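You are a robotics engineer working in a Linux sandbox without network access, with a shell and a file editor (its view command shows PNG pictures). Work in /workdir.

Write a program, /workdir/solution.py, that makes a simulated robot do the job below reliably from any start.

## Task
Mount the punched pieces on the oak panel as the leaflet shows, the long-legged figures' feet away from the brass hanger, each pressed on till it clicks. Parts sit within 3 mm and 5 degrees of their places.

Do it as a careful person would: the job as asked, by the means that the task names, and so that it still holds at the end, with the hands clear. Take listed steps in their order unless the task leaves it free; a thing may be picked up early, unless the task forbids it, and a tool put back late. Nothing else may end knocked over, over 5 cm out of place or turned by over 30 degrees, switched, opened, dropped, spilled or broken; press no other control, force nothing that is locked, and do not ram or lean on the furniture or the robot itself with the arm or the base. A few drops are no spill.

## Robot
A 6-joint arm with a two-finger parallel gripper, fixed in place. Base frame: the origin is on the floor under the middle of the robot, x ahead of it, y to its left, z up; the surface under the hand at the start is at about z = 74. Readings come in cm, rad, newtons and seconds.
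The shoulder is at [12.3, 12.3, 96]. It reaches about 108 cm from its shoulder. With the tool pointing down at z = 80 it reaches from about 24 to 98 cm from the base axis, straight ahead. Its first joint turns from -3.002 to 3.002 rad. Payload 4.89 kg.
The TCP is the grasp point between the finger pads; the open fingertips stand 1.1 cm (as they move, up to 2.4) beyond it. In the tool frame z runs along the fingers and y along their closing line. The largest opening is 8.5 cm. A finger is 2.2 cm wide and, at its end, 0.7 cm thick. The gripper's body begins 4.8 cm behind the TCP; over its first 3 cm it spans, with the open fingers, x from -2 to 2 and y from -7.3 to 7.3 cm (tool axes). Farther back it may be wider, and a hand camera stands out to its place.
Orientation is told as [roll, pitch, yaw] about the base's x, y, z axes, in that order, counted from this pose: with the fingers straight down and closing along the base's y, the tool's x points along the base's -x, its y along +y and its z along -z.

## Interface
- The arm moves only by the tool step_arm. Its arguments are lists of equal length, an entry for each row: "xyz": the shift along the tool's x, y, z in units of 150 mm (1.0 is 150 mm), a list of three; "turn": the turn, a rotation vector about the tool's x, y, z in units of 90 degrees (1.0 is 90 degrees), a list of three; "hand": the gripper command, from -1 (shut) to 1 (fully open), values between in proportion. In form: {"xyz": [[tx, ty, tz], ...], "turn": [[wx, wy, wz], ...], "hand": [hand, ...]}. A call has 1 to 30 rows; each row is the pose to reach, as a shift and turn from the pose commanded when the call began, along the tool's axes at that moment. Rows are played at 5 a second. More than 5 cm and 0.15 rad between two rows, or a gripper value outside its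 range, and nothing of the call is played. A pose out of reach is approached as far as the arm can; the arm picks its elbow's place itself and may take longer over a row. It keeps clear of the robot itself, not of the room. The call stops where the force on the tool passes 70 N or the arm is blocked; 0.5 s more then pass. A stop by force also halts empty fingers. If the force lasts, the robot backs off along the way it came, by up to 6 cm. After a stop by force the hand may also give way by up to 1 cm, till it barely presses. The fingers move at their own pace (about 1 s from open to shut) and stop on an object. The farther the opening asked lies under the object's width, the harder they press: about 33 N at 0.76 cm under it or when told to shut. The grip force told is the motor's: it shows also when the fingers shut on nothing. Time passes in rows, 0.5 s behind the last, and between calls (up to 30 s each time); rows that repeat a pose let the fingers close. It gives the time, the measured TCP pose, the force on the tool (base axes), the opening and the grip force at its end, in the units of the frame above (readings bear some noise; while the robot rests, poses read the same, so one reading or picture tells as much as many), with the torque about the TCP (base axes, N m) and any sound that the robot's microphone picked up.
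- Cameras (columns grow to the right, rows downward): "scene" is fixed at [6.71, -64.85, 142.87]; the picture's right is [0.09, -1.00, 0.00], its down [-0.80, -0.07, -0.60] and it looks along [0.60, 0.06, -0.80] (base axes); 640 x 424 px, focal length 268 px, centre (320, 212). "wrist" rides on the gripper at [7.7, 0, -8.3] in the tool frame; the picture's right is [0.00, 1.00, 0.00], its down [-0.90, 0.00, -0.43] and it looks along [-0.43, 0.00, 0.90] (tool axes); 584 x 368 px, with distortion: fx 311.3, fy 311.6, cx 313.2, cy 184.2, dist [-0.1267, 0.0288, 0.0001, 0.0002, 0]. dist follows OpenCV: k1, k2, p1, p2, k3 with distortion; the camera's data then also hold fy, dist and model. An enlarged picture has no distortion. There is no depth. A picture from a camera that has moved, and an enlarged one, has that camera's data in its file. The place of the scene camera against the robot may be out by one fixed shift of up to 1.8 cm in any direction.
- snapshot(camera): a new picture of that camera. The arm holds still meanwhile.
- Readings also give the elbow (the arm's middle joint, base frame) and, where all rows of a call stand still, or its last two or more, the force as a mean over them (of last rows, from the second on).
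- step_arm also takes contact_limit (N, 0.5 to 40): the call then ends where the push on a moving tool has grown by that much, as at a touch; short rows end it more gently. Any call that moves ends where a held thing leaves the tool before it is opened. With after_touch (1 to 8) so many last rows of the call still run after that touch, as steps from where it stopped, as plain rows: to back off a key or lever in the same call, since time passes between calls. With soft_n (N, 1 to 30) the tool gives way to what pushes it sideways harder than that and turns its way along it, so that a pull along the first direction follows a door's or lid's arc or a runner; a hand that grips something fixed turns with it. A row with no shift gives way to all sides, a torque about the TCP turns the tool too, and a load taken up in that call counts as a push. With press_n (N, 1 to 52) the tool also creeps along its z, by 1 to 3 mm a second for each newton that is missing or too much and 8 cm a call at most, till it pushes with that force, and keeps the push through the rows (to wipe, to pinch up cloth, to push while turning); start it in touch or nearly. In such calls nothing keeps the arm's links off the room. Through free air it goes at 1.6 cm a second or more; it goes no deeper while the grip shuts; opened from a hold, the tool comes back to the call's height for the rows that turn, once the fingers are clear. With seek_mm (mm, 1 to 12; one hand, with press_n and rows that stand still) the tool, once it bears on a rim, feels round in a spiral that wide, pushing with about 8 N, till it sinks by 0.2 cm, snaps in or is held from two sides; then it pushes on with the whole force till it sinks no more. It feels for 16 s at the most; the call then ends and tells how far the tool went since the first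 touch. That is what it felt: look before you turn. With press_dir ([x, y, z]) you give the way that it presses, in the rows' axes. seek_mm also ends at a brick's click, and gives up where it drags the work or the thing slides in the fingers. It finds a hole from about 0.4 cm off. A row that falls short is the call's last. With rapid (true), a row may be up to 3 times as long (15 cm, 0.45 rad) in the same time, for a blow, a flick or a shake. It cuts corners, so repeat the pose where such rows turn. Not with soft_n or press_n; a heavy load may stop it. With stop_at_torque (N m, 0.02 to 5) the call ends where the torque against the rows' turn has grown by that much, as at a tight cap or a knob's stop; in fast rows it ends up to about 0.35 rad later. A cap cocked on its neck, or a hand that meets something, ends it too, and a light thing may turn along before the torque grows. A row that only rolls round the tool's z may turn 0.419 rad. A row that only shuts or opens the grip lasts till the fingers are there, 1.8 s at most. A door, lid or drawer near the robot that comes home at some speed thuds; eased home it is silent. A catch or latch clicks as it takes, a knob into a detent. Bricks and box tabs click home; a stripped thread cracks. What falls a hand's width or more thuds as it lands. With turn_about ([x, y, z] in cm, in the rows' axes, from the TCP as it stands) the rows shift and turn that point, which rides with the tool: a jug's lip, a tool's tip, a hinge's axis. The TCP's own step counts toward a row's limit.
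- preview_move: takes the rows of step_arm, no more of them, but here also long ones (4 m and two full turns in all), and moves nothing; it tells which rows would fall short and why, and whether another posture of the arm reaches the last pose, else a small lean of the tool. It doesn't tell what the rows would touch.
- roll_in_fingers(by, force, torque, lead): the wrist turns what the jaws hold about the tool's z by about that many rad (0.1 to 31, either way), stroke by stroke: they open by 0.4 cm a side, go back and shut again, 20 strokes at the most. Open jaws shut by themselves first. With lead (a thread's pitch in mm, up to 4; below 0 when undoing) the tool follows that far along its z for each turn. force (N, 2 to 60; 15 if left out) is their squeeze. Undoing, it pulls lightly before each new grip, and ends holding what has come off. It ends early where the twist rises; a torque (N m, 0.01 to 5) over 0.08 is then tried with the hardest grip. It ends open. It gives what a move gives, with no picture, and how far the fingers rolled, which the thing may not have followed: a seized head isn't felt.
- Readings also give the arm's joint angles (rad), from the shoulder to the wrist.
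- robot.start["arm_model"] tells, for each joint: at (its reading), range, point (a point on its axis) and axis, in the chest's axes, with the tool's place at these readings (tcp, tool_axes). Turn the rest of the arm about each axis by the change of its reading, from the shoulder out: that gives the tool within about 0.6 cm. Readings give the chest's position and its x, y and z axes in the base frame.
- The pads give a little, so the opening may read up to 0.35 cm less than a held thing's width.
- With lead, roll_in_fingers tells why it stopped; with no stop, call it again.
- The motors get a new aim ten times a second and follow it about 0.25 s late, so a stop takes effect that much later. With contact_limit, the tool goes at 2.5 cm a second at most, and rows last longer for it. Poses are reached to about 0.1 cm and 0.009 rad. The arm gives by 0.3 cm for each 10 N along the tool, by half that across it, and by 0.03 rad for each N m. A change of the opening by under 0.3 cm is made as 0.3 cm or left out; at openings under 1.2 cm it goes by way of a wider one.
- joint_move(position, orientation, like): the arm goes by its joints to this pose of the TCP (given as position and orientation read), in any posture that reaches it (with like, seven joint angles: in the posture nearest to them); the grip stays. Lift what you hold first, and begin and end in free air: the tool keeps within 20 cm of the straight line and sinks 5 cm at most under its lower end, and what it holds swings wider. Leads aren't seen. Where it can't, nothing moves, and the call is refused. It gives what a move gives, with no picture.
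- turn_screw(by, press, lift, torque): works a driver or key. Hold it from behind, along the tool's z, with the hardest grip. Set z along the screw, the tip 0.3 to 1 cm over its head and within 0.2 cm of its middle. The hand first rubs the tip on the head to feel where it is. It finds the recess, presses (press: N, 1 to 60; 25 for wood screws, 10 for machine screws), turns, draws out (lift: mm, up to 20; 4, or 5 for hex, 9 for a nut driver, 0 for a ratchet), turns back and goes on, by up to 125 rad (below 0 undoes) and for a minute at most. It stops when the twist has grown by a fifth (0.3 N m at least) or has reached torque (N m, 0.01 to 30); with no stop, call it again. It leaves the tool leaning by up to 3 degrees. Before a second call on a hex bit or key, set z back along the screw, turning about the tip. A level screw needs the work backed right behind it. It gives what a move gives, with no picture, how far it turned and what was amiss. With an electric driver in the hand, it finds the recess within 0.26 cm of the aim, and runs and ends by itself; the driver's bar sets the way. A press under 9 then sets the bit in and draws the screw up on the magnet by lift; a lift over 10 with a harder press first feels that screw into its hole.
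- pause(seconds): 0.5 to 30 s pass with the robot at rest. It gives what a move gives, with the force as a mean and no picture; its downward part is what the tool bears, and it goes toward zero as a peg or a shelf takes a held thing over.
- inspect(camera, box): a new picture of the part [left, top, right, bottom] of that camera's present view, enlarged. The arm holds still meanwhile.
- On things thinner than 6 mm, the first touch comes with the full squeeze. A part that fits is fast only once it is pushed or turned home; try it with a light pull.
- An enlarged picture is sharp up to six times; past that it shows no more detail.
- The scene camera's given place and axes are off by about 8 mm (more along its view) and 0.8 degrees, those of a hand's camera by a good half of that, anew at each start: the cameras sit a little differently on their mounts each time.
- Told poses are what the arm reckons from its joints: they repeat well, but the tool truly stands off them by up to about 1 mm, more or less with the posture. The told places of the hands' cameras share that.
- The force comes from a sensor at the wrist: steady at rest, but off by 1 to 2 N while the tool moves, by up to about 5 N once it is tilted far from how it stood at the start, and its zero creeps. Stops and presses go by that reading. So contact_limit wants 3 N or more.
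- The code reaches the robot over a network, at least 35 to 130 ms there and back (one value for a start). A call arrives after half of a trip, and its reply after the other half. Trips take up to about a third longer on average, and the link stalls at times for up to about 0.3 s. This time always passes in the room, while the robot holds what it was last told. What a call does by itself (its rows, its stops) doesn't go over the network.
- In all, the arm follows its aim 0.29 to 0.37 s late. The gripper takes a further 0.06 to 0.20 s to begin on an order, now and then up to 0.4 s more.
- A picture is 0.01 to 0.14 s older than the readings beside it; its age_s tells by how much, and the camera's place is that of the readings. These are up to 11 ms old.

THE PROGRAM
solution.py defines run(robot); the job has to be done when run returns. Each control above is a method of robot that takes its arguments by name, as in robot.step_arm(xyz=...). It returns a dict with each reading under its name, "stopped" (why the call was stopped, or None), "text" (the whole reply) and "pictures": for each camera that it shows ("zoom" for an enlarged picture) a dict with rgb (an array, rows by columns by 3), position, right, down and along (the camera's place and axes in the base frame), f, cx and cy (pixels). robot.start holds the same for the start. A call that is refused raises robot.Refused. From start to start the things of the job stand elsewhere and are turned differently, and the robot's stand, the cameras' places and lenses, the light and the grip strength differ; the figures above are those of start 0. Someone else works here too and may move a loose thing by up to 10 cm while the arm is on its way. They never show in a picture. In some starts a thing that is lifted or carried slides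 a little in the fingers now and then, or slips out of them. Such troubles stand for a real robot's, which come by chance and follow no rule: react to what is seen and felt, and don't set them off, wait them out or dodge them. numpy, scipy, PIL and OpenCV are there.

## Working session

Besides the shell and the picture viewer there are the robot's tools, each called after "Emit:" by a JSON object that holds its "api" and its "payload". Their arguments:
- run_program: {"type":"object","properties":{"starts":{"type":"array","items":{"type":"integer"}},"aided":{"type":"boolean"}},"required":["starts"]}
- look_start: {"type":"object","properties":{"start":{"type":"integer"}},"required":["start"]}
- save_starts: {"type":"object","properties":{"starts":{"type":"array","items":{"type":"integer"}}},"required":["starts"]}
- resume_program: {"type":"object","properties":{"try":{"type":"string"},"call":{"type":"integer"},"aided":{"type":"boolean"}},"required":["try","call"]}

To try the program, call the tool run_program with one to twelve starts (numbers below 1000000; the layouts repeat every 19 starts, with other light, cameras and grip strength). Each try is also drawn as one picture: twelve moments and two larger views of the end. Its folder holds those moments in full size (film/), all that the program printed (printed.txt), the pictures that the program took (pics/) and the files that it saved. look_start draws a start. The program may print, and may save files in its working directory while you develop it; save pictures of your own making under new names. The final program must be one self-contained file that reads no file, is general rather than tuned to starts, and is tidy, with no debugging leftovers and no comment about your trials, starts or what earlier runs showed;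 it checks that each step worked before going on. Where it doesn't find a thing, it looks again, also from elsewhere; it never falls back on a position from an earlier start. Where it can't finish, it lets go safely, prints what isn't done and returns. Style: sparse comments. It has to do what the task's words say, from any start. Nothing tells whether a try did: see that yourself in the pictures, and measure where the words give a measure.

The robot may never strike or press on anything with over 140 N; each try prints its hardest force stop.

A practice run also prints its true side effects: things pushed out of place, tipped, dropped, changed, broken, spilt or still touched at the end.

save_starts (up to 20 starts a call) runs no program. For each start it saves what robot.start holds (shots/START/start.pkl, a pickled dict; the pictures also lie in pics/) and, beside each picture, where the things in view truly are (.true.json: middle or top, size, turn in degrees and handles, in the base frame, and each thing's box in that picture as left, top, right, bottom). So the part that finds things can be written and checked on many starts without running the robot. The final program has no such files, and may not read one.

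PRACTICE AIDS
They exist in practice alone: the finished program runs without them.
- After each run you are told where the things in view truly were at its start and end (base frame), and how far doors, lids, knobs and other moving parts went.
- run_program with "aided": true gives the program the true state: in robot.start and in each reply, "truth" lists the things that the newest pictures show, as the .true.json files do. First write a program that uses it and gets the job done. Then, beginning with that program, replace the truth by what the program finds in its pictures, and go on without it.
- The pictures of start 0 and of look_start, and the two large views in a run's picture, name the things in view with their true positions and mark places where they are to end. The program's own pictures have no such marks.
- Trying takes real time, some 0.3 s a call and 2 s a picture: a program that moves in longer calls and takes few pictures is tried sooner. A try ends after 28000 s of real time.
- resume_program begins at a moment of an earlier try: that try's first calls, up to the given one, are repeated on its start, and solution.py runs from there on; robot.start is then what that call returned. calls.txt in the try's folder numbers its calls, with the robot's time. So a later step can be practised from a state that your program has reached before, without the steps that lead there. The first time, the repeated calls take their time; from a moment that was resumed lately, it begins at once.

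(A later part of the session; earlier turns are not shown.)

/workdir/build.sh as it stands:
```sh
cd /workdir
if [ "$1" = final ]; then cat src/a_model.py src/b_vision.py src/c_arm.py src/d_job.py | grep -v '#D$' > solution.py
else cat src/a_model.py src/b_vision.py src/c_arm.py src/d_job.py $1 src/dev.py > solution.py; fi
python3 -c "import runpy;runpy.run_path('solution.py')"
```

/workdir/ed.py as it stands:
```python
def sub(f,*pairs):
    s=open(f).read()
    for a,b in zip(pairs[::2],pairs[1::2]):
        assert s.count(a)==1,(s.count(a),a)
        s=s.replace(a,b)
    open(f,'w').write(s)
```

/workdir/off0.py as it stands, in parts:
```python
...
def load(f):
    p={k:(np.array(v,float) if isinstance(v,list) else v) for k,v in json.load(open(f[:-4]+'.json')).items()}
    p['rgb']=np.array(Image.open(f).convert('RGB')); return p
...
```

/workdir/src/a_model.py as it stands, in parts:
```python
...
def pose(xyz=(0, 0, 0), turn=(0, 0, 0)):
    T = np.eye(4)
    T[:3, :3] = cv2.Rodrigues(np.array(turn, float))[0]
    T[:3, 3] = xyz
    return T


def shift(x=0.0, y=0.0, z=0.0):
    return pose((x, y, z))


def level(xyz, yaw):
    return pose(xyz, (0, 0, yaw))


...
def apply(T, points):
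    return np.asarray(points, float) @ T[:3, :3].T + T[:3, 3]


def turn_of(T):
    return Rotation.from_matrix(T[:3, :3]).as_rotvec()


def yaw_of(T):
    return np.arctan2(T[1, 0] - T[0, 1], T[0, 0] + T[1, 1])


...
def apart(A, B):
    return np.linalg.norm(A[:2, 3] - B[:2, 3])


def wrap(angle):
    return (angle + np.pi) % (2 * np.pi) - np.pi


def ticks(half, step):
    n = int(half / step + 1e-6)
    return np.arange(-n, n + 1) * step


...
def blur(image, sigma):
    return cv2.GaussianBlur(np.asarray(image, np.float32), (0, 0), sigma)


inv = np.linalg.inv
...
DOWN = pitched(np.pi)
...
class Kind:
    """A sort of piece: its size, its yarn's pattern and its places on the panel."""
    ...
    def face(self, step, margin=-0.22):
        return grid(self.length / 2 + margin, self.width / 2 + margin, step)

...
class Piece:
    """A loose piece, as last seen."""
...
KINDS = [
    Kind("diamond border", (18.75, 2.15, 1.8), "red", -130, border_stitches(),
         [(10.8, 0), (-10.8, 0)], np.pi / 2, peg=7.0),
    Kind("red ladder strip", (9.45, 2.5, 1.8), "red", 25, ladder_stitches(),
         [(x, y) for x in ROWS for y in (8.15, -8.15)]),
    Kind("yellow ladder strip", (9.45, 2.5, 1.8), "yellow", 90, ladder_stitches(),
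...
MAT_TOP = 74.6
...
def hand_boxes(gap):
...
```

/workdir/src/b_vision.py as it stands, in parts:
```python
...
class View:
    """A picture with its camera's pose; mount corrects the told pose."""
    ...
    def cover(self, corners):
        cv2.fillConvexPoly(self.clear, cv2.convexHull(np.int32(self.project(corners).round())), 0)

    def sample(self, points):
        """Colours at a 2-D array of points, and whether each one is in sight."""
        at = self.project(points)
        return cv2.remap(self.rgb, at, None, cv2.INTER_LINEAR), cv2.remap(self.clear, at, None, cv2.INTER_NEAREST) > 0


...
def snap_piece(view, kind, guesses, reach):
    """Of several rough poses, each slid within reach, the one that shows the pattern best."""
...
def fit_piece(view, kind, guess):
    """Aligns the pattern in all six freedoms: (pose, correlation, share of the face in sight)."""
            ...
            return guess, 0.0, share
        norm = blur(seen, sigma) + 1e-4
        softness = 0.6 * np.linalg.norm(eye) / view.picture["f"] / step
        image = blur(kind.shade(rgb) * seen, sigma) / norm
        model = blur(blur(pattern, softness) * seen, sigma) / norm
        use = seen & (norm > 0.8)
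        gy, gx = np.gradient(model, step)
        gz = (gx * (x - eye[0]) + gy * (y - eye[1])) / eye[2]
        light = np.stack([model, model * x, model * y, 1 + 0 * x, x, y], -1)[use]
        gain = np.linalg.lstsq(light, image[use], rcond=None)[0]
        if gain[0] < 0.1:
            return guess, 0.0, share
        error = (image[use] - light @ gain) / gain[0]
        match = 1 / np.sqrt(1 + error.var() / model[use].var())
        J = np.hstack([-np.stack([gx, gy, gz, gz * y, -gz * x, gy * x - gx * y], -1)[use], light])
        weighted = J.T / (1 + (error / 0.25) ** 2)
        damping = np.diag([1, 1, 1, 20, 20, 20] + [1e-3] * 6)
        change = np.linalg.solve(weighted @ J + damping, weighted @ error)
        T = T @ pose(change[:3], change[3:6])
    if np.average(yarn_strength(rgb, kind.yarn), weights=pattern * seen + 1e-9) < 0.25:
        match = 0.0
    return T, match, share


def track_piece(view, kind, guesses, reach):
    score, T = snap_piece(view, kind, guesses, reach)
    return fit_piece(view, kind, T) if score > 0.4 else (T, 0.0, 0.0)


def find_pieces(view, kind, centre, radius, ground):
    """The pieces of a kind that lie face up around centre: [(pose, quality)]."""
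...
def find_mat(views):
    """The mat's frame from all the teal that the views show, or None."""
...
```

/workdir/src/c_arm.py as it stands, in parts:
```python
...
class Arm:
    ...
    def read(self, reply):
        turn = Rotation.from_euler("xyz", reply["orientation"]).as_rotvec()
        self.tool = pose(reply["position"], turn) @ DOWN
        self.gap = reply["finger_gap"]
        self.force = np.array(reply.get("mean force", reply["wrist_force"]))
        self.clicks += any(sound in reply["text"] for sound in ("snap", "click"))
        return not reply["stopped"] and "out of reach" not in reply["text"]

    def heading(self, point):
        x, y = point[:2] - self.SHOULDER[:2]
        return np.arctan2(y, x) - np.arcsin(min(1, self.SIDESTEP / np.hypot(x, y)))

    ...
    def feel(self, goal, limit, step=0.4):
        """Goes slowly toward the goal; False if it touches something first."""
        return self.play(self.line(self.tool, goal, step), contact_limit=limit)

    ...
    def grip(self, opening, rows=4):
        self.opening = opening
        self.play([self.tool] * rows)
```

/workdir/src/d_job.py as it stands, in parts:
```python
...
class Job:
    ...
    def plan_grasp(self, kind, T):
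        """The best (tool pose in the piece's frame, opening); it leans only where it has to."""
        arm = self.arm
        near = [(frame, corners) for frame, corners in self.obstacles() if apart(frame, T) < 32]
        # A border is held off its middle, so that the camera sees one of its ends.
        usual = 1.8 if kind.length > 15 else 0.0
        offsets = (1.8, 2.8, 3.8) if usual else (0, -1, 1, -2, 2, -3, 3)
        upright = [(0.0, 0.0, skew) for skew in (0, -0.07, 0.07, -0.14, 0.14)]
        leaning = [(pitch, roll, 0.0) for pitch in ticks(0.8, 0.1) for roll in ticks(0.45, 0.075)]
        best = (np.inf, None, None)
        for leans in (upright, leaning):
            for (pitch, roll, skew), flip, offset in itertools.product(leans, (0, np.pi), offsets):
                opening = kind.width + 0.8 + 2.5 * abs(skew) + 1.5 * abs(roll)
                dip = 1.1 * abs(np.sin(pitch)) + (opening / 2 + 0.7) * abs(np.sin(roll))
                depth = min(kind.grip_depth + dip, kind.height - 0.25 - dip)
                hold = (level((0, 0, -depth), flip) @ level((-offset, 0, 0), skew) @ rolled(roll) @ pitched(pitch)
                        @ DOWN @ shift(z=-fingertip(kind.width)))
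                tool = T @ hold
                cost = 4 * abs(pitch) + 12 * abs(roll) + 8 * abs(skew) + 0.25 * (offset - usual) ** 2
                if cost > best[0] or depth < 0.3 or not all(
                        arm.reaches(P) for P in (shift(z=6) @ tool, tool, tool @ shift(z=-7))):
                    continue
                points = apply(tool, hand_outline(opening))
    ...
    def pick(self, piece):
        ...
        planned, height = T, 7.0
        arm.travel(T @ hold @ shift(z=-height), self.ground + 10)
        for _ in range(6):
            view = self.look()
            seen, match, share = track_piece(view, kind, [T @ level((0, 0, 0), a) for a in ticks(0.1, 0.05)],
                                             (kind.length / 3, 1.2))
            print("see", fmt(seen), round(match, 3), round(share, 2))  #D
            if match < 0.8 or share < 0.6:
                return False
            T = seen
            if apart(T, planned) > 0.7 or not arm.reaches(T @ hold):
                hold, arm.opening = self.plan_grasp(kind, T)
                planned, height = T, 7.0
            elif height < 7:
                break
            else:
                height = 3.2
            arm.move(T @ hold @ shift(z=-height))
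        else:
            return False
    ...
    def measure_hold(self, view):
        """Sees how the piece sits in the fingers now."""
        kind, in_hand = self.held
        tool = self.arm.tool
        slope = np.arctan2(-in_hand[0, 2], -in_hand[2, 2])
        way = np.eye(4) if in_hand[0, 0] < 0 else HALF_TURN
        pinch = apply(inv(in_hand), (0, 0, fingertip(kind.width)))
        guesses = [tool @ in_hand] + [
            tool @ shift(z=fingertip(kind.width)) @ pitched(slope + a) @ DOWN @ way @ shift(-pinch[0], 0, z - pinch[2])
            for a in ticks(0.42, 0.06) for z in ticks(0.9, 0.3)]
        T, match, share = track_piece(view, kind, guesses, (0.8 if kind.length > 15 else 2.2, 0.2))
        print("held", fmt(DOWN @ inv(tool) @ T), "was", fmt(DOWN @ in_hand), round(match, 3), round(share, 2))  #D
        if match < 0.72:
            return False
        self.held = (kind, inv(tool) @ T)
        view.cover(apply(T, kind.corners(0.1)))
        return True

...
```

```bash
cd /workdir && cat > off.py <<'E'
import pickle,json,time,sys,io,contextlib
exec(''.join(open(f'src/{n}.py').read() for n in ('a_model','b_vision','c_arm','d_job')))
np.set_printoptions(precision=2,suppress=True,linewidth=200)
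def fmt(T): return None if T is None else f"{T[:3,3]} yaw{np.degrees(yaw_of(T)):.1f} rp{np.degrees(turn_of(level((0,0,0),-yaw_of(T))@T))[:2]}"
def truth_pose(t,k): return level([*t['centre'][:2],t['centre'][2]+k.height/2],np.radians(t['yaw']+(0 if k.length>10 else 90)))
def job_for(s):
    d=pickle.load(open(f'shots/{s}/start.pkl','rb'))
    T=json.load(open(f'shots/{s}/pics/000_scene.true.json'))['things']
    W=json.load(open(f'shots/{s}/pics/000_wrist.true.json'))['things']
    T+=[w for w in W if not any(t['centre']==w['centre'] for t in T)]
    class R: start=d
    j=Job(R); j.mat=find_mat([View(d['pictures']['scene'])])
    p=[t for t in T if t['name']=='oak panel'][0]
    j.panel=level([*p['centre'][:2],76.2],np.radians(p['yaw']+90))@shift(-1.15)
    for k in KINDS:
        for t in T:
            if t['name']==k.name:
                j.loose.append(Piece(k,truth_pose(t,k),1)); j.loose[-1].t=t
    return j
import glob
from PIL import Image
def run_views(run,start):
    d=f'runs/{run:03d}_start{start}'
    fs=[f for f in sorted(glob.glob(d+'/pics/*.png')) if '/000_' not in f]
    P=pickle.load(open(d+'/pics.pkl','rb'))
    import re
    l=[l for l in open(d+'/log.txt') if l.startswith('calibrate')][-1]
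    v=[float(x) for x in re.findall(r'-?\d+\.?\d*',l)]
    mount=level(v[6:9],np.radians(v[9]))@pose(turn=np.radians([v[10],v[11],0]))
    panel=level(v[0:3],np.radians(v[3]))
    def get(i):
        n,p,pos,ori,gap,tr=P[i]
        p=dict(p,rgb=np.array(Image.open(fs[i]).convert('RGB')))
        tool=pose(pos,Rotation.from_euler('xyz',ori).as_rotvec())@DOWN
        view=View(p,mount)
        for c in hand_boxes(gap): view.cover(apply(tool,c))
        return view,tool,gap,tr
    return get,panel,mount
E
cat > t3.py <<'E'
exec(open('off.py').read())
for s in range(19):
    j=job_for(s); print('==',s,len(j.loose))
    for p in list(j.loose):
        j.loose.remove(p)
        b=io.StringIO()
        try:
            with contextlib.redirect_stdout(b): j.plan_grasp(p.kind,p.pose)
            w=b.getvalue().split()
            if float(w[1])>1.2:
                rel=np.degrees(wrap(2*(yaw_of(p.pose)-j.arm.heading(p.pose[:3,3])))/2)
                print('  ',p.kind.name[:8],p.t['centre'],'r',round(np.hypot(*(p.pose[:2,3]-(6,0))),1),'rel',round(rel),'tilt',p.t['tilt'],'mat',apply(inv(j.mat),p.pose[:3,3])[:2],*[round(float(x),2) for x in w[1:]])
        except Failed as e: print('  ',p.kind.name,p.t['centre'],e)
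E
python3 t3.py
```

```text
== 0 12
   red ladd [37.5, -65.3, 75.3] r 72.5 rel -47 tilt 11 mat [ 17.89 -26.38] 2.06 0.0 0.0 0.0 3.14 1.0 0.9 0.5
== 1 12
   horned f [83.9, 7.1, 76.3] r 78.2 rel -3 tilt 0 mat [ 6.75 47.2 ] 1.46 0.0 0.0 -0.07 0.0 0.0 1.3 0.0
   long-leg [35.2, -45.9, 76.1] r 54.4 rel 3 tilt 0 mat [  9.79 -24.71] 2.01 0.0 0.0 0.14 0.0 0.0 1.0 0.0
== 2 12
== 3 12
== 4 12
== 5 12
== 6 12
== 7 12
   red ladd [101.6, 3.4, 75.5] r 95.7 rel -47 tilt 0 mat [17.11 47.73] 4.72 -0.3 0.0 0.0 3.14 1.0 1.22 0.0
== 8 12
   red ladd [102.6, -19.4, 75.5] r 98.5 rel -84 tilt 0 mat [17.56 38.87] 7.04 0.0 0.3 0.0 0.0 0.0 0.79 0.0
   yellow l [99.6, -6.1, 75.5] r 93.8 rel 50 tilt 0 mat [ 5.94 46.  ] 3.92 -0.1 0.0 0.0 3.14 1.0 1.01 0.0
== 9 12
   red ladd [102.9, -4.3, 75.5] r 97.0 rel 62 tilt 0 mat [ 7.21 41.44] 4.96 -0.4 0.0 0.0 3.14 0.0 1.12 0.0
   yellow l [100.7, -17.9, 75.5] r 96.4 rel -80 tilt 0 mat [15.27 30.26] 6.12 0.0 0.22 0.0 3.14 0.0 0.99 0.0
== 10 12
   red ladd [99.2, -7.7, 75.5] r 93.5 rel -52 tilt 0 mat [22.25 36.48] 5.09 -0.2 0.0 0.0 3.14 2.0 1.12 0.0
   red ladd [63.5, -43.7, 75.5] r 72.2 rel -83 tilt 0 mat [ 23.64 -14.2 ] 19.54 0.0 0.0 0.0 0.0 1.0 0.9 6.3
== 11 12
== 12 12
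   red ladd [107.6, -8.3, 75.5] r 101.9 rel 25 tilt 9 mat [19.02 41.58] 5.15 -0.5 0.0 0.0 3.14 0.0 1.02 0.0
== 13 12
   red ladd [98.7, 3.8, 75.5] r 92.8 rel 59 tilt 0 mat [ 4.53 44.02] 2.57 0.0 0.0 0.0 3.14 3.0 0.9 0.0
   yellow l [58.8, -58.2, 75.3] r 78.6 rel 87 tilt 10 mat [ 20.15 -28.04] 8.77 0.0 0.0 0.0 0.0 2.0 0.9 2.4
   long-leg [97.6, -17.1, 76.1] r 93.2 rel -11 tilt 0 mat [18.53 28.46] 2.31 0.0 0.0 0.0 3.14 3.0 1.0 0.0
== 14 12
   yellow l [26.0, -61.1, 75.5] r 64.3 rel 33 tilt 0 mat [  8.29 -33.79] 2.66 0.0 0.0 0.0 0.0 -2.0 0.9 0.0
== 15 12
== 16 12
== 17 12
== 18 12
```

```bash
cd /workdir && nproc && python3 - <<'E'
from ed import sub
sub('src/b_vision.py','''        light = np.stack([model, model * x, model * y, 1 + 0 * x, x, y], -1)[use]
        gain = np.linalg.lstsq(light, image[use], rcond=None)[0]
        if gain[0] < 0.1:
            return guess, 0.0, share
        error = (image[use] - light @ gain) / gain[0]
''','''        light = np.stack([model, model * x, model * y, 1 + 0 * x, x, y], -1)
        gain = np.linalg.lstsq(light[use], image[use], rcond=None)[0]
        if gain[0] < 0.1:
            return guess, 0.0, share
        expected = light @ gain
        shadow = np.clip(blur(abs(image) * use, 7) / (blur(abs(expected) * use, 7) + 1e-6), 0.65, 1.4)
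        error = (image / shadow - expected)[use] / gain[0]
''',"-1)[use], light])","-1), light])[use]","J = np.hstack([-np","J = np.dstack([-np")
E
cat > t4.py <<'E'
exec(open('off.py').read())
import re
for W in ((0.3,.59,.11),(0.6,.3,.1),(1,0,0)):
  Kind.shade=lambda self,rgb:rgb@np.float32(W)/(self.contrast*W[0]/.3)
  print(W)
  for st in (8,12,5):
    get,panel,mount=run_views(7,st)
    L=open(f'runs/007_start{st}/log.txt').read().split('\n'); kind=None;n=0
    for a,b in zip(L,L[1:]):
        if a.startswith('====='): kind=[k for k in KINDS if k.name in a][0]
        if b.startswith('held') and kind is KINDS[1] and n<3:
            n+=1
            view,tool,gap,tr=get(int(a.split('pic')[1]))
            v=[float(x) for x in re.findall(r'-?\d+\.?\d*',b)]
            T=tool@inv(DOWN)@level(v[6:9],np.radians(v[9]))
            sc,_=snap_piece(view,kind,[T],(2.2,.2))
            F,m,sh=track_piece(view,kind,[T],(2.2,.2))
            m2=[round(fit_piece(view,kind,F@shift(dx))[1],2) for dx in (-2.34,-.78,.78,2.34)]
            t=min((t for t in (tr['things'] if isinstance(tr,dict) else tr) if t['name']==kind.name),key=lambda t:np.linalg.norm(F[:3,3]-t['centre']))
            print(st,fmt(DOWN@inv(tool)@F),round(sc,2),round(m,3),m2,apply(inv(F),t['centre']))
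E
python3 t4.py
```

```text
2
(0.3, 0.59, 0.11)
8 [-0.17  0.05 -1.4 ] yaw0.7 rp[0.07 0.2 ] 0.6 0.964 [np.float64(0.28), np.float64(0.67), np.float64(0.35), np.float64(0.47)] [ 0.13 -0.16 -1.15]
8 [-0.13  0.06 -1.54] yaw-179.5 rp[-0.22 -0.3 ] 0.57 0.95 [0.0, 0.0, np.float64(0.65), np.float64(0.4)] [-0.08  0.07 -1.11]
8 [-0.13  0.04 -1.53] yaw-179.5 rp[-0.31 -0.19] 0.48 0.925 [np.float64(0.33), np.float64(0.37), np.float64(0.63), np.float64(0.36)] [-0.13  0.09 -1.1 ]
12 [ 0.09 -0.15 -1.43] yaw0.2 rp[-0.33  0.2 ] 0.53 0.937 [np.float64(0.43), np.float64(0.71), 0.0, np.float64(0.44)] [-0.09  0.14 -0.9 ]
12 [ 0.09 -0.19 -1.39] yaw0.2 rp[-0.03  0.31] 0.62 0.96 [0.0, np.float64(0.73), 0.0, np.float64(0.33)] [-0.06  0.16 -0.97]
12 [-0.03 -0.14 -1.52] yaw0.1 rp[-0.02 -0.11] 0.58 0.933 [np.float64(0.44), np.float64(0.7), 0.0, np.float64(0.33)] [ 0.01  0.14 -0.93]
5 [ 0.2   0.18 -1.38] yaw-179.8 rp[ 0.22 -0.26] 0.64 0.974 [np.float64(0.51), np.float64(0.44), np.float64(0.7), np.float64(0.3)] [ 0.16  0.14 -1.06]
5 [-0.02  0.19 -1.48] yaw0.0 rp[0.2  0.44] 0.64 0.974 [np.float64(0.73), np.float64(0.71), 0.0, 0.0] [-0.12 -0.19 -1.07]
5 [-0.11  0.2  -1.49] yaw0.2 rp[-0.08  0.24] 0.63 0.973 [np.float64(0.51), np.float64(0.72), 0.0, 0.0] [-0.12 -0.24 -1.06]
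(0.6, 0.3, 0.1)
8 [-0.16  0.05 -1.4 ] yaw0.7 rp[-0.05  0.13] 0.67 0.98 [np.float64(0.54), np.float64(0.78), np.float64(0.61), np.float64(0.68)] [ 0.12 -0.16 -1.15]
8 [-0.14  0.06 -1.53] yaw-179.5 rp[-0.15 -0.29] 0.65 0.975 [np.float64(0.24), 0.0, np.float64(0.78), np.float64(0.66)] [-0.09  0.06 -1.12]
8 [-0.14  0.04 -1.51] yaw-179.5 rp[-0.21 -0.27] 0.58 0.963 [np.float64(0.68), np.float64(0.69), np.float64(0.77), np.float64(0.77)] [-0.14  0.09 -1.12]
12 [ 0.09 -0.15 -1.43] yaw0.2 rp[-0.26  0.16] 0.61 0.969 [np.float64(0.69), np.float64(0.79), np.float64(0.71), np.float64(0.77)] [-0.09  0.14 -0.9 ]
12 [ 0.09 -0.19 -1.4 ] yaw0.2 rp[-0.07  0.26] 0.7 0.981 [np.float64(0.74), np.float64(0.79), np.float64(0.69), np.float64(0.74)] [-0.07  0.16 -0.96]
12 [-0.03 -0.14 -1.52] yaw0.1 rp[-0.08 -0.13] 0.67 0.968 [np.float64(0.69), np.float64(0.79), np.float64(0.7), np.float64(0.76)] [ 0.01  0.14 -0.93]
5 [ 0.2   0.18 -1.38] yaw-179.8 rp[ 0.27 -0.21] 0.7 0.986 [np.float64(0.73), np.float64(0.66), np.float64(0.79), np.float64(0.62)] [ 0.16  0.14 -1.06]
5 [-0.02  0.2  -1.49] yaw-0.0 rp[0.14 0.35] 0.7 0.986 [np.float64(0.84), np.float64(0.79), np.float64(0.4), np.float64(0.33)] [-0.13 -0.19 -1.06]
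5 [-0.1   0.2  -1.49] yaw0.2 rp[-0.08  0.16] 0.71 0.985 [np.float64(0.73), np.float64(0.8), np.float64(0.41), np.float64(0.28)] [-0.12 -0.24 -1.05]
(1, 0, 0)
8 [-0.16  0.05 -1.41] yaw0.7 rp[-0.1   0.09] 0.7 0.985 [np.float64(0.71), np.float64(0.8), np.float64(0.72), np.float64(0.77)] [ 0.12 -0.16 -1.14]
8 [-0.14  0.06 -1.53] yaw-179.5 rp[-0.1  -0.29] 0.68 0.982 [np.float64(0.57), np.float64(0.52), np.float64(0.81), np.float64(0.77)] [-0.09  0.06 -1.12]
8 [-0.14  0.04 -1.51] yaw-179.5 rp[-0.17 -0.29] 0.62 0.975 [np.float64(0.83), np.float64(0.79), np.float64(0.8), np.float64(0.88)] [-0.14  0.09 -1.12]
12 [ 0.09 -0.15 -1.43] yaw0.2 rp[-0.22  0.14] 0.65 0.979 [np.float64(0.78), np.float64(0.81), np.float64(0.81), np.float64(0.91)] [-0.09  0.14 -0.9 ]
12 [ 0.09 -0.19 -1.4 ] yaw0.2 rp[-0.08  0.23] 0.73 0.987 [np.float64(0.88), np.float64(0.8), np.float64(0.81), np.float64(0.91)] [-0.07  0.16 -0.96]
12 [-0.03 -0.14 -1.52] yaw0.1 rp[-0.1  -0.15] 0.71 0.978 [np.float64(0.78), np.float64(0.81), np.float64(0.8), np.float64(0.91)] [ 0.01  0.14 -0.93]
5 [ 0.21  0.18 -1.39] yaw-179.8 rp[ 0.3  -0.19] 0.73 0.989 [np.float64(0.82), np.float64(0.74), np.float64(0.81), np.float64(0.8)] [ 0.16  0.14 -1.06]
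5 [-0.01  0.2  -1.49] yaw-0.0 rp[0.11 0.3 ] 0.72 0.989 [np.float64(0.85), np.float64(0.81), np.float64(0.61), np.float64(0.57)] [-0.14 -0.19 -1.06]
5 [-0.1  0.2 -1.5] yaw0.2 rp[-0.07  0.12] 0.74 0.989 [np.float64(0.81), np.float64(0.82), np.float64(0.62), np.float64(0.55)] [-0.13 -0.24 -1.05]
```

```bash
cd /workdir && cat > t5.py <<'E'
exec(open('off.py').read())
for W in ((0.3,.59,.11),(0.55,.35,.1)):
  Kind.shade=lambda self,rgb:rgb@np.float32(W)/(self.contrast*(W[0]/.3 if self is KINDS[1] else 1))
  hit=miss=false=0; qs=[];fl=[]
  for run,st in ((7,8),(7,12),(7,5),(6,1)):
    get,panel,mount=run_views(run,st)
    for i in (0,4,5,6,7):
        v,tool,gap,tr=get(i); tr=tr['things'] if isinstance(tr,dict) else tr
        c=v.camera[:3,3]+v.camera[:3,2]*35
        for k in KINDS:
            f=find_pieces(v,k,c,25,MAT_TOP); used=set()
            for t in tr:
                if t['name']!=k.name: continue
                P=truth_pose(t,k); sh=v.sample(apply(P,k.face(.2)))[1].mean()
                m=[i for i,(F,q) in enumerate(f) if apart(F,P)<1.5]; used|=set(m)
                if m: hit+=1; qs.append((k.name[:3],f[m[0]][1]/sh))
                elif sh>.7: miss+=1; print('miss',st,i,k.name,round(np.linalg.norm(P[:3,3]-v.camera[:3,3])))
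            fl+=[(st,i,k.name[:3],round(f[j][1],2)) for j in range(len(f)) if j not in used]
  print(W,hit,miss,fl,{n:np.round(np.percentile([q for a,q in qs if a==n],[0,50]),2) for n in set(a for a,q in qs)})
E
python3 t5.py
```

```text
miss 8 6 red ladder strip 52
miss 12 0 yellow ladder strip 53
miss 12 6 red ladder strip 48
miss 12 7 red ladder strip 45
miss 5 0 red ladder strip 38Traceback (most recent call last):
  File "/workdir/t5.py", line 6, in <module>
    get,panel,mount=run_views(run,st)
                    ~~~~~~~~~^^^^^^^^
  File "<string>", line 27, in run_views
FileNotFoundError: [Errno 2] No such file or directory: 'runs/006_start1/log.txt'
```

```bash
cd /workdir && sed -i 's/,(6,1))/)/' t5.py && python3 t5.py
```

```text
miss 8 6 red ladder strip 52
miss 12 0 yellow ladder strip 53
miss 12 6 red ladder strip 48
miss 12 7 red ladder strip 45
miss 5 0 red ladder strip 38
(0.3, 0.59, 0.11) 70 5 [(8, 4, 'lon', np.float64(0.53)), (12, 0, 'dia', np.float64(0.57)), (12, 0, 'dia', np.float64(0.85)), (5, 0, 'lon', np.float64(0.59))] {'lon': array([0.98, 1.  ]), 'yel': array([0.97, 0.99]), 'hor': array([0.95, 1.  ]), 'red': array([0.93, 0.98]), 'dia': array([0.96, 1.  ])}
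miss 8 6 red ladder strip 52
miss 12 0 yellow ladder strip 53
miss 12 6 red ladder strip 48
miss 12 7 red ladder strip 45
(0.55, 0.35, 0.1) 71 4 [(8, 4, 'lon', np.float64(0.53)), (8, 6, 'lon', np.float64(0.81)), (12, 0, 'dia', np.float64(0.83)), (12, 6, 'lon', np.float64(0.85)), (5, 0, 'lon', np.float64(0.6))] {'lon': array([0.98, 1.  ]), 'yel': array([0.97, 0.99]), 'hor': array([0.95, 1.  ]), 'red': array([0.73, 0.98]), 'dia': array([0.96, 1.  ])}
```

```bash
cd /workdir && python3 - <<'E'
from ed import sub
sub('src/b_vision.py','''        shadow = np.clip(blur(abs(image) * use, 7) / (blur(abs(expected) * use, 7) + 1e-6), 0.65, 1.4)
        error = (image / shadow - expected)[use] / gain[0]
''','''        if np.linalg.norm(eye) < 21:
            # So near, the hand's shadow lies on the piece.
            image /= np.clip(blur(abs(image) * use, 7) / (blur(abs(expected) * use, 7) + 1e-6), 0.65, 1.4)
        error = (image - expected)[use] / gain[0]
''','if score > 0.4 else','if score > 0.33 else')
sub('src/d_job.py','if match < 0.72:','if match < 0.82:',
'ticks(0.45, 0.075)','ticks(0.45, 0.05)',
'opening = kind.width + 0.8 + 2.5 * abs(skew) + 1.5 * abs(roll)','opening = kind.width + 0.8 + 2.5 * abs(skew) + 0.4 * abs(roll)',
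'kind.height - 0.25 - dip)','kind.height - (0 if roll else 0.25) - dip)',
'''            return False
        arm.grip(kind.width - 1, 3)''','''            return False
        if abs(hold[2, 1]) > 0.17 and arm.force[2] < 5:
            arm.feel(shift(z=-0.4) @ arm.tool, 3, 0.1)
        arm.grip(kind.width - 1, 3)''')
E
sh build.sh; sed -i 's/,(0.55,.35,.1))/,)/' t5.py; python3 t5.py
```

```text
miss 8 6 red ladder strip 52
miss 12 0 yellow ladder strip 53
miss 12 6 red ladder strip 48
miss 12 7 red ladder strip 45
miss 5 0 red ladder strip 38
(0.3, 0.59, 0.11) 71 5 [(12, 0, 'dia', np.float64(0.56))] {'lon': array([0.98, 0.99]), 'dia': array([0.96, 0.99]), 'red': array([0.91, 0.97]), 'yel': array([0.96, 0.98]), 'hor': array([0.95, 1.  ])}
```

Emit:
{"api": "run_program", "payload": {"starts": [8,9,12,10,13,2], "aided": true}}

```text
start 8: the program ran to its end; ended at 461 s after 271 calls; force stops 0; side effects: none; picture: runs/008_start8/film.png
truly, at the start (base frame, cm): oak panel middle [64.9, -34.1, 75.7], turned -135.0 degrees; diamond border middle [86.9, 3.6, 75.5], turned 103.0 degrees; diamond border middle [38.3, -37.9, 75.5], turned -109.0 degrees; red ladder strip middle [67.1, -9.7, 75.5], turned 130.0 degrees; red ladder strip middle [102.6, -19.4, 75.5], turned 167.0 degrees; red ladder strip middle [47.1, -50.6, 75.5], turned 123.0 degrees; red ladder strip middle [58.4, -53.1, 75.5], turned -135.0 degrees; yellow ladder strip middle [99.6, -6.1, 75.5], turned 128.0 degrees; yellow ladder strip middle [41.1, -64.2, 75.5], turned 124.0 degrees; horned figure block middle [78.7, -9.1, 76.3], turned -45.0 degrees; horned figure block middle [51.6, -59.8, 76.3], turned 45.0 degrees; long-legged figure block middle [86.4, -29.3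, 76.1], turned -14.0 degrees; long-legged figure block middle [29.0, -52.2, 76.1], turned -129.0 degrees
truly, at the end (base frame, cm): oak panel middle [64.9, -34.1, 75.7], turned -135.0 degrees; diamond border middle [71.7, -41.0, 77.1], turned 45.0 degrees; diamond border middle [56.5, -25.6, 77.1], turned -135.0 degrees; red ladder strip middle [66.5, -24.1, 77.1], turned 45.0 degrees; red ladder strip middle [73.3, -31.0, 77.1], turned -135.0 degrees; red ladder strip middle [54.9, -35.6, 77.1], turned -135.0 degrees; red ladder strip middle [61.7, -42.5, 77.1], turned -135.0 degrees; yellow ladder strip middle [60.7, -29.9, 77.1], turned 45.0 degrees; yellow ladder strip middle [67.5, -36.7, 77.1], turned -135.0 degrees; horned figure block middle [70.4, -33.9, 77.9], turned -135.0 degrees; horned figure block middle [64.6, -39.6, 77.9], turned -135.0 degrees; long-legged figure block middle [63.6, -27.0, 77.7], turned -135.0 degrees; long-legged figure block middle [57.8, -32.8, 77.7], turned -135.0 degrees; teal project board middle [63.8, -33.0, 74.3], turned -135.0 degrees; panel leaflet middle [84.1, -60.9, 87.3], turned -147.0 degrees
All twelve pieces are mounted. tries 17 snaps 12 lay 2
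real 577 cpu 27 pics 73

start 9: the program ran to its end; ended at 408 s after 231 calls; force stops 0; side effects: none; picture: runs/008_start9/film.png
truly, at the start (base frame, cm): oak panel middle [70.9, -28.3, 75.7], turned -135.0 degrees; diamond border middle [85.9, 9.7, 75.5], turned -117.0 degrees; diamond border middle [30.5, -43.8, 75.5], turned -147.0 degrees; red ladder strip middle [74.0, -9.4, 75.5], turned -127.0 degrees; red ladder strip middle [102.9, -4.3, 75.5], turned 142.0 degrees; red ladder strip middle [52.2, -46.5, 75.5], turned -39.0 degrees; red ladder strip middle [51.6, -22.2, 75.5], turned -56.0 degrees; yellow ladder strip middle [100.7, -17.9, 75.5], turned -9.0 degrees; yellow ladder strip middle [56.5, -63.0, 75.5], turned -157.0 degrees; horned figure block middle [86.7, -5.9, 76.3], turned -133.0 degrees; horned figure block middle [36.4, -59.0, 76.3], turned 127.0 degrees; long-legged figure block middle [96.6, 5.5, 76.1], turned 44.0 degrees; long-legged figure block middle [43.5, -67.2, 76.1], turned -81.0 degrees; teal project board middle [69.7, -27.1, 74.3], turned -135.0 degrees
truly, at the end (base frame, cm): oak panel middle [70.9, -28.3, 75.7], turned -135.0 degrees; diamond border middle [62.5, -19.9, 77.1], turned -135.0 degrees; diamond border middle [77.7, -35.2, 77.1], turned -135.0 degrees; red ladder strip middle [72.5, -18.3, 77.1], turned -135.0 degrees; red ladder strip middle [79.3, -25.2, 77.1], turned 45.0 degrees; red ladder strip middle [60.9, -29.9, 77.1], turned 45.0 degrees; red ladder strip middle [67.7, -36.7, 77.1], turned -135.0 degrees; yellow ladder strip middle [66.7, -24.1, 77.1], turned 45.0 degrees; yellow ladder strip middle [73.5, -30.9, 77.1], turned -135.0 degrees; horned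 figure block middle [76.4, -28.1, 77.9], turned -135.0 degrees; horned figure block middle [70.6, -33.8, 77.9], turned -135.0 degrees; long-legged figure block middle [69.6, -21.2, 77.7], turned -135.0 degrees; long-legged figure block middle [63.8, -27.0, 77.7], turned -135.0 degrees; teal project board middle [69.7, -27.2, 74.3], turned -135.0 degrees; panel leaflet middle [90.5, -55.1, 87.3], turned -140.0 degrees
All twelve pieces are mounted. tries 14 snaps 12 lay 1
real 489 cpu 25 pics 62

start 12: the program ran to its end; ended at 229 s after 127 calls; force stops 0; side effects: none; picture: runs/008_start12/film.png
truly, at the start (base frame, cm): oak panel middle [62.4, -21.8, 75.7], turned -50.0 degrees; diamond border middle [76.4, 5.6, 75.5], turned -135.0 degrees; diamond border middle [27.7, -39.5, 75.5], turned -126.0 degrees; red ladder strip middle [74.8, 11.3, 75.5], turned 146.0 degrees; red ladder strip middle [107.6, -8.3, 75.5], turned 103.0 degrees; red ladder strip middle [67.4, -41.0, 75.5], turned 162.0 degrees; red ladder strip middle [45.0, -36.8, 75.5], turned 164.0 degrees; yellow ladder strip middle [94.5, 3.9, 75.5], turned -29.0 degrees; yellow ladder strip middle [53.0, -62.8, 75.5], turned -126.0 degrees; horned figure block middle [81.4, -3.6, 76.3], turned -133.0 degrees; horned figure block middle [52.4, -51.7, 76.3], turned 45.0 degrees; long-legged figure block middle [93.9, -15.6, 76.1], turned -18.0 degrees; long-legged figure block middle [30.7, -55.4, 76.1], turned -151.0 degrees; teal project board middle [64.4, -24.8, 74.3], turned -135.0 degrees; panel leaflet middle [83.1, -51.4, 87.3], turned -134.0 degrees
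truly, at the end (base frame, cm): oak panel middle [62.4, -21.8, 75.7], turned -50.0 degrees; diamond border middle [69.8, -15.5, 77.1], turned 130.0 degrees; diamond border middle [53.3, -29.5, 77.1], turned -50.0 degrees; red ladder strip middle [60.0, -13.2, 77.1], turned 130.0 degrees; red ladder strip middle [107.6, -8.3, 75.5], turned 103.0 degrees; red ladder strip middle [70.5, -25.6, 77.1], turned 130.0 degrees; red ladder strip middle [63.1, -31.9, 77.1], turned 130.0 degrees; yellow ladder strip middle [94.5, 3.9, 75.5], turned -29.0 degrees; yellow ladder strip middle [53.0, -62.8, 75.5], turned -126.0 degrees; horned figure block middle [81.4, -3.6, 76.3], turned -133.0 degrees; horned figure block middle [52.4, -51.7, 76.3], turned 45.0 degrees; long-legged figure block middle [93.9, -15.6, 76.1], turned -18.0 degrees; long-legged figure block middle [30.7, -55.4, 76.1], turned -151.0 degrees
Stopped: no red ladder strip was found lying face up. Not mounted: 1 x red ladder strip, 2 x yellow ladder strip, 2 x horned figure block, 2 x long-legged figure block. tries 6 snaps 5 lay 0
real 288 cpu 24 pics 43

start 10: the program ran to its end; ended at 447 s after 252 calls; force stops 0; side effects: none; picture: runs/008_start10/film.png
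truly, at the start (base frame, cm): oak panel middle [59.7, -19.3, 75.7], turned -144.0 degrees; diamond border middle [72.9, 9.1, 75.5], turned -135.0 degrees; diamond border middle [30.5, -33.3, 75.5], turned -135.0 degrees; red ladder strip middle [74.8, 5.1, 75.5], turned -45.0 degrees; red ladder strip middle [99.2, -7.7, 75.5], turned 25.0 degrees; red ladder strip middle [63.5, -43.7, 75.5], turned 139.0 degrees; red ladder strip middle [48.2, -35.4, 75.5], turned 133.0 degrees; yellow ladder strip middle [92.7, 7.4, 75.5], turned -71.0 degrees; yellow ladder strip middle [44.8, -61.3, 75.5], turned -45.0 degrees; horned figure block middle [80.3, -1.2, 76.3], turned -22.0 degrees; horned figure block middle [48.9, -48.2, 76.3], turned 45.0 degrees; long-legged figure block middle [88.2, -11.0, 76.1], turned 82.0 degrees; long-legged figure block middle [30.1, -55.3, 76.1], turned 152.0 degrees
truly, at the end (base frame, cm): oak panel middle [59.7, -19.3, 75.7], turned -143.0 degrees; diamond border middle [52.5, -9.7, 77.1], turned -143.0 degrees; diamond border middle [65.4, -27.1, 77.1], turned -144.0 degrees; red ladder strip middle [62.6, -9.7, 77.1], turned -144.0 degrees; red ladder strip middle [49.5, -19.4, 77.1], turned 37.0 degrees; red ladder strip middle [68.4, -17.4, 77.1], turned -143.0 degrees; red ladder strip middle [55.3, -27.1, 77.1], turned -143.0 degrees; yellow ladder strip middle [61.8, -22.3, 77.1], turned -144.0 degrees; yellow ladder strip middle [56.1, -14.5, 77.1], turned 36.0 degrees; horned figure block middle [65.1, -19.8, 77.9], turned -143.0 degrees; horned figure block middle [58.6, -24.7, 77.9], turned -143.0 degrees; long-legged figure block middle [59.4, -12.1, 77.7], turned -144.0 degrees; long-legged figure block middle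 [52.8, -16.9, 77.7], turned -143.0 degrees; teal project board middle [60.9, -21.3, 74.3], turned -135.0 degrees; panel leaflet middle [80.3, -46.3, 87.3], turned -135.0 degrees
All twelve pieces are mounted. tries 13 snaps 12 lay 1
real 511 cpu 29 pics 70

start 13: the program ran to its end; ended at 274 s after 157 calls; force stops 0; side effects: none; picture: runs/008_start13/film.png
truly, at the start (base frame, cm): oak panel middle [65.6, -26.0, 75.7], turned -135.0 degrees; diamond border middle [76.4, 5.6, 75.5], turned -135.0 degrees; diamond border middle [45.7, -33.8, 75.5], turned 146.0 degrees; red ladder strip middle [76.0, -12.4, 75.5], turned -17.0 degrees; red ladder strip middle [98.7, 3.8, 75.5], turned 143.0 degrees; red ladder strip middle [41.2, -39.7, 75.5], turned 62.0 degrees; red ladder strip middle [58.5, -45.8, 75.5], turned -147.0 degrees; yellow ladder strip middle [67.4, 4.8, 75.4], turned 128.0 degrees; yellow ladder strip middle [58.8, -58.2, 75.3], turned -61.0 degrees; horned figure block middle [85.9, -0.1, 76.3], turned 96.0 degrees; horned figure block middle [47.9, -53.7, 76.3], turned -132.0 degrees; long-legged figure block middle [97.6, -17.1, 76.1], turned 60.0 degrees; long-legged figure block middle [30.9, -46.7, 76.1], turned -28.0 degrees; teal project board middle [64.4, -24.8, 74.3], turned -135.0 degrees
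truly, at the end (base frame, cm): oak panel middle [65.6, -26.0, 75.7], turned -135.0 degrees; diamond border middle [57.1, -17.6, 77.1], turned -135.0 degrees; diamond border middle [72.4, -32.8, 77.1], turned -135.0 degrees; red ladder strip middle [67.1, -16.0, 77.1], turned 45.0 degrees; red ladder strip middle [97.1, -1.3, 75.5], turned 7.0 degrees; red ladder strip middle [55.6, -27.6, 77.1], turned 45.0 degrees; red ladder strip middle [62.4, -34.4, 77.1], turned -135.0 degrees; yellow ladder strip middle [67.4, 4.8, 75.4], turned 128.0 degrees; yellow ladder strip middle [58.8, -58.2, 75.3], turned -61.0 degrees; horned figure block middle [85.9, -0.1, 76.3], turned 96.0 degrees; horned figure block middle [47.9, -53.7, 76.3], turned -132.0 degrees; long-legged figure block middle [97.6, -17.1, 76.1], turned 60.0 degrees; long-legged figure block middle [30.9, -46.7, 76.1], turned -28.0 degrees
Stopped: no red ladder strip was found lying face up. Not mounted: 1 x red ladder strip, 2 x yellow ladder strip, 2 x horned figure block, 2 x long-legged figure block. tries 8 snaps 5 lay 1
real 341 cpu 25 pics 52

start 2: the program ran to its end; ended at 418 s after 227 calls; force stops 0; side effects: none; picture: runs/008_start2/film.png
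truly, at the start (base frame, cm): oak panel middle [60.4, -19.3, 75.7], turned 36.0 degrees; diamond border middle [68.9, 11.5, 75.5], turned -135.0 degrees; diamond border middle [34.7, -26.5, 75.5], turned -66.0 degrees; red ladder strip middle [67.6, -4.0, 75.5], turned -135.0 degrees; red ladder strip middle [89.9, 2.8, 75.5], turned -56.0 degrees; red ladder strip middle [22.5, -46.5, 75.5], turned -14.0 degrees; red ladder strip middle [51.8, -39.1, 75.5], turned -135.0 degrees; yellow ladder strip middle [85.0, 14.3, 75.5], turned 59.0 degrees; yellow ladder strip middle [35.4, -48.2, 75.5], turned -172.0 degrees; horned figure block middle [78.2, 6.1, 76.3], turned -17.0 degrees; horned figure block middle [46.7, -54.0, 76.3], turned -94.0 degrees; long-legged figure block middle [80.8, -11.4, 76.1], turned -133.0 degrees; long-legged figure block middle [36.4, -61.8, 76.1], turned 45.0 degrees
truly, at the end (base frame, cm): oak panel middle [60.0, -19.3, 75.7], turned 34.0 degrees; diamond border middle [54.5, -11.3, 77.1], turned -146.0 degrees; diamond border middle [66.7, -29.2, 77.1], turned 34.0 degrees; red ladder strip middle [64.6, -11.7, 77.1], turned -146.0 degrees; red ladder strip middle [70.1, -19.7, 77.1], turned -146.0 degrees; red ladder strip middle [51.1, -20.8, 77.1], turned 34.0 degrees; red ladder strip middle [56.5, -28.8, 77.1], turned -146.0 degrees; yellow ladder strip middle [57.9, -16.2, 77.1], turned 34.0 degrees; yellow ladder strip middle [63.3, -24.2, 77.1], turned -146.0 degrees; horned figure block middle [61.3, -14.0, 77.9], turned 34.0 degrees; horned figure block middle [54.5, -18.5, 77.9], turned 34.0 degrees; long-legged figure block middle [66.7, -22.0, 77.7], turned 34.0 degrees; long-legged figure block middle [59.9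, -26.5, 77.7], turned 34.0 degrees; teal project board middle [57.0, -18.9, 74.3], turned -135.0 degrees; panel leaflet middle [83.3, -41.0, 87.3], turned -145.0 degrees
All twelve pieces are mounted. tries 12 snaps 12 lay 0
real 562 cpu 24 pics 59
```

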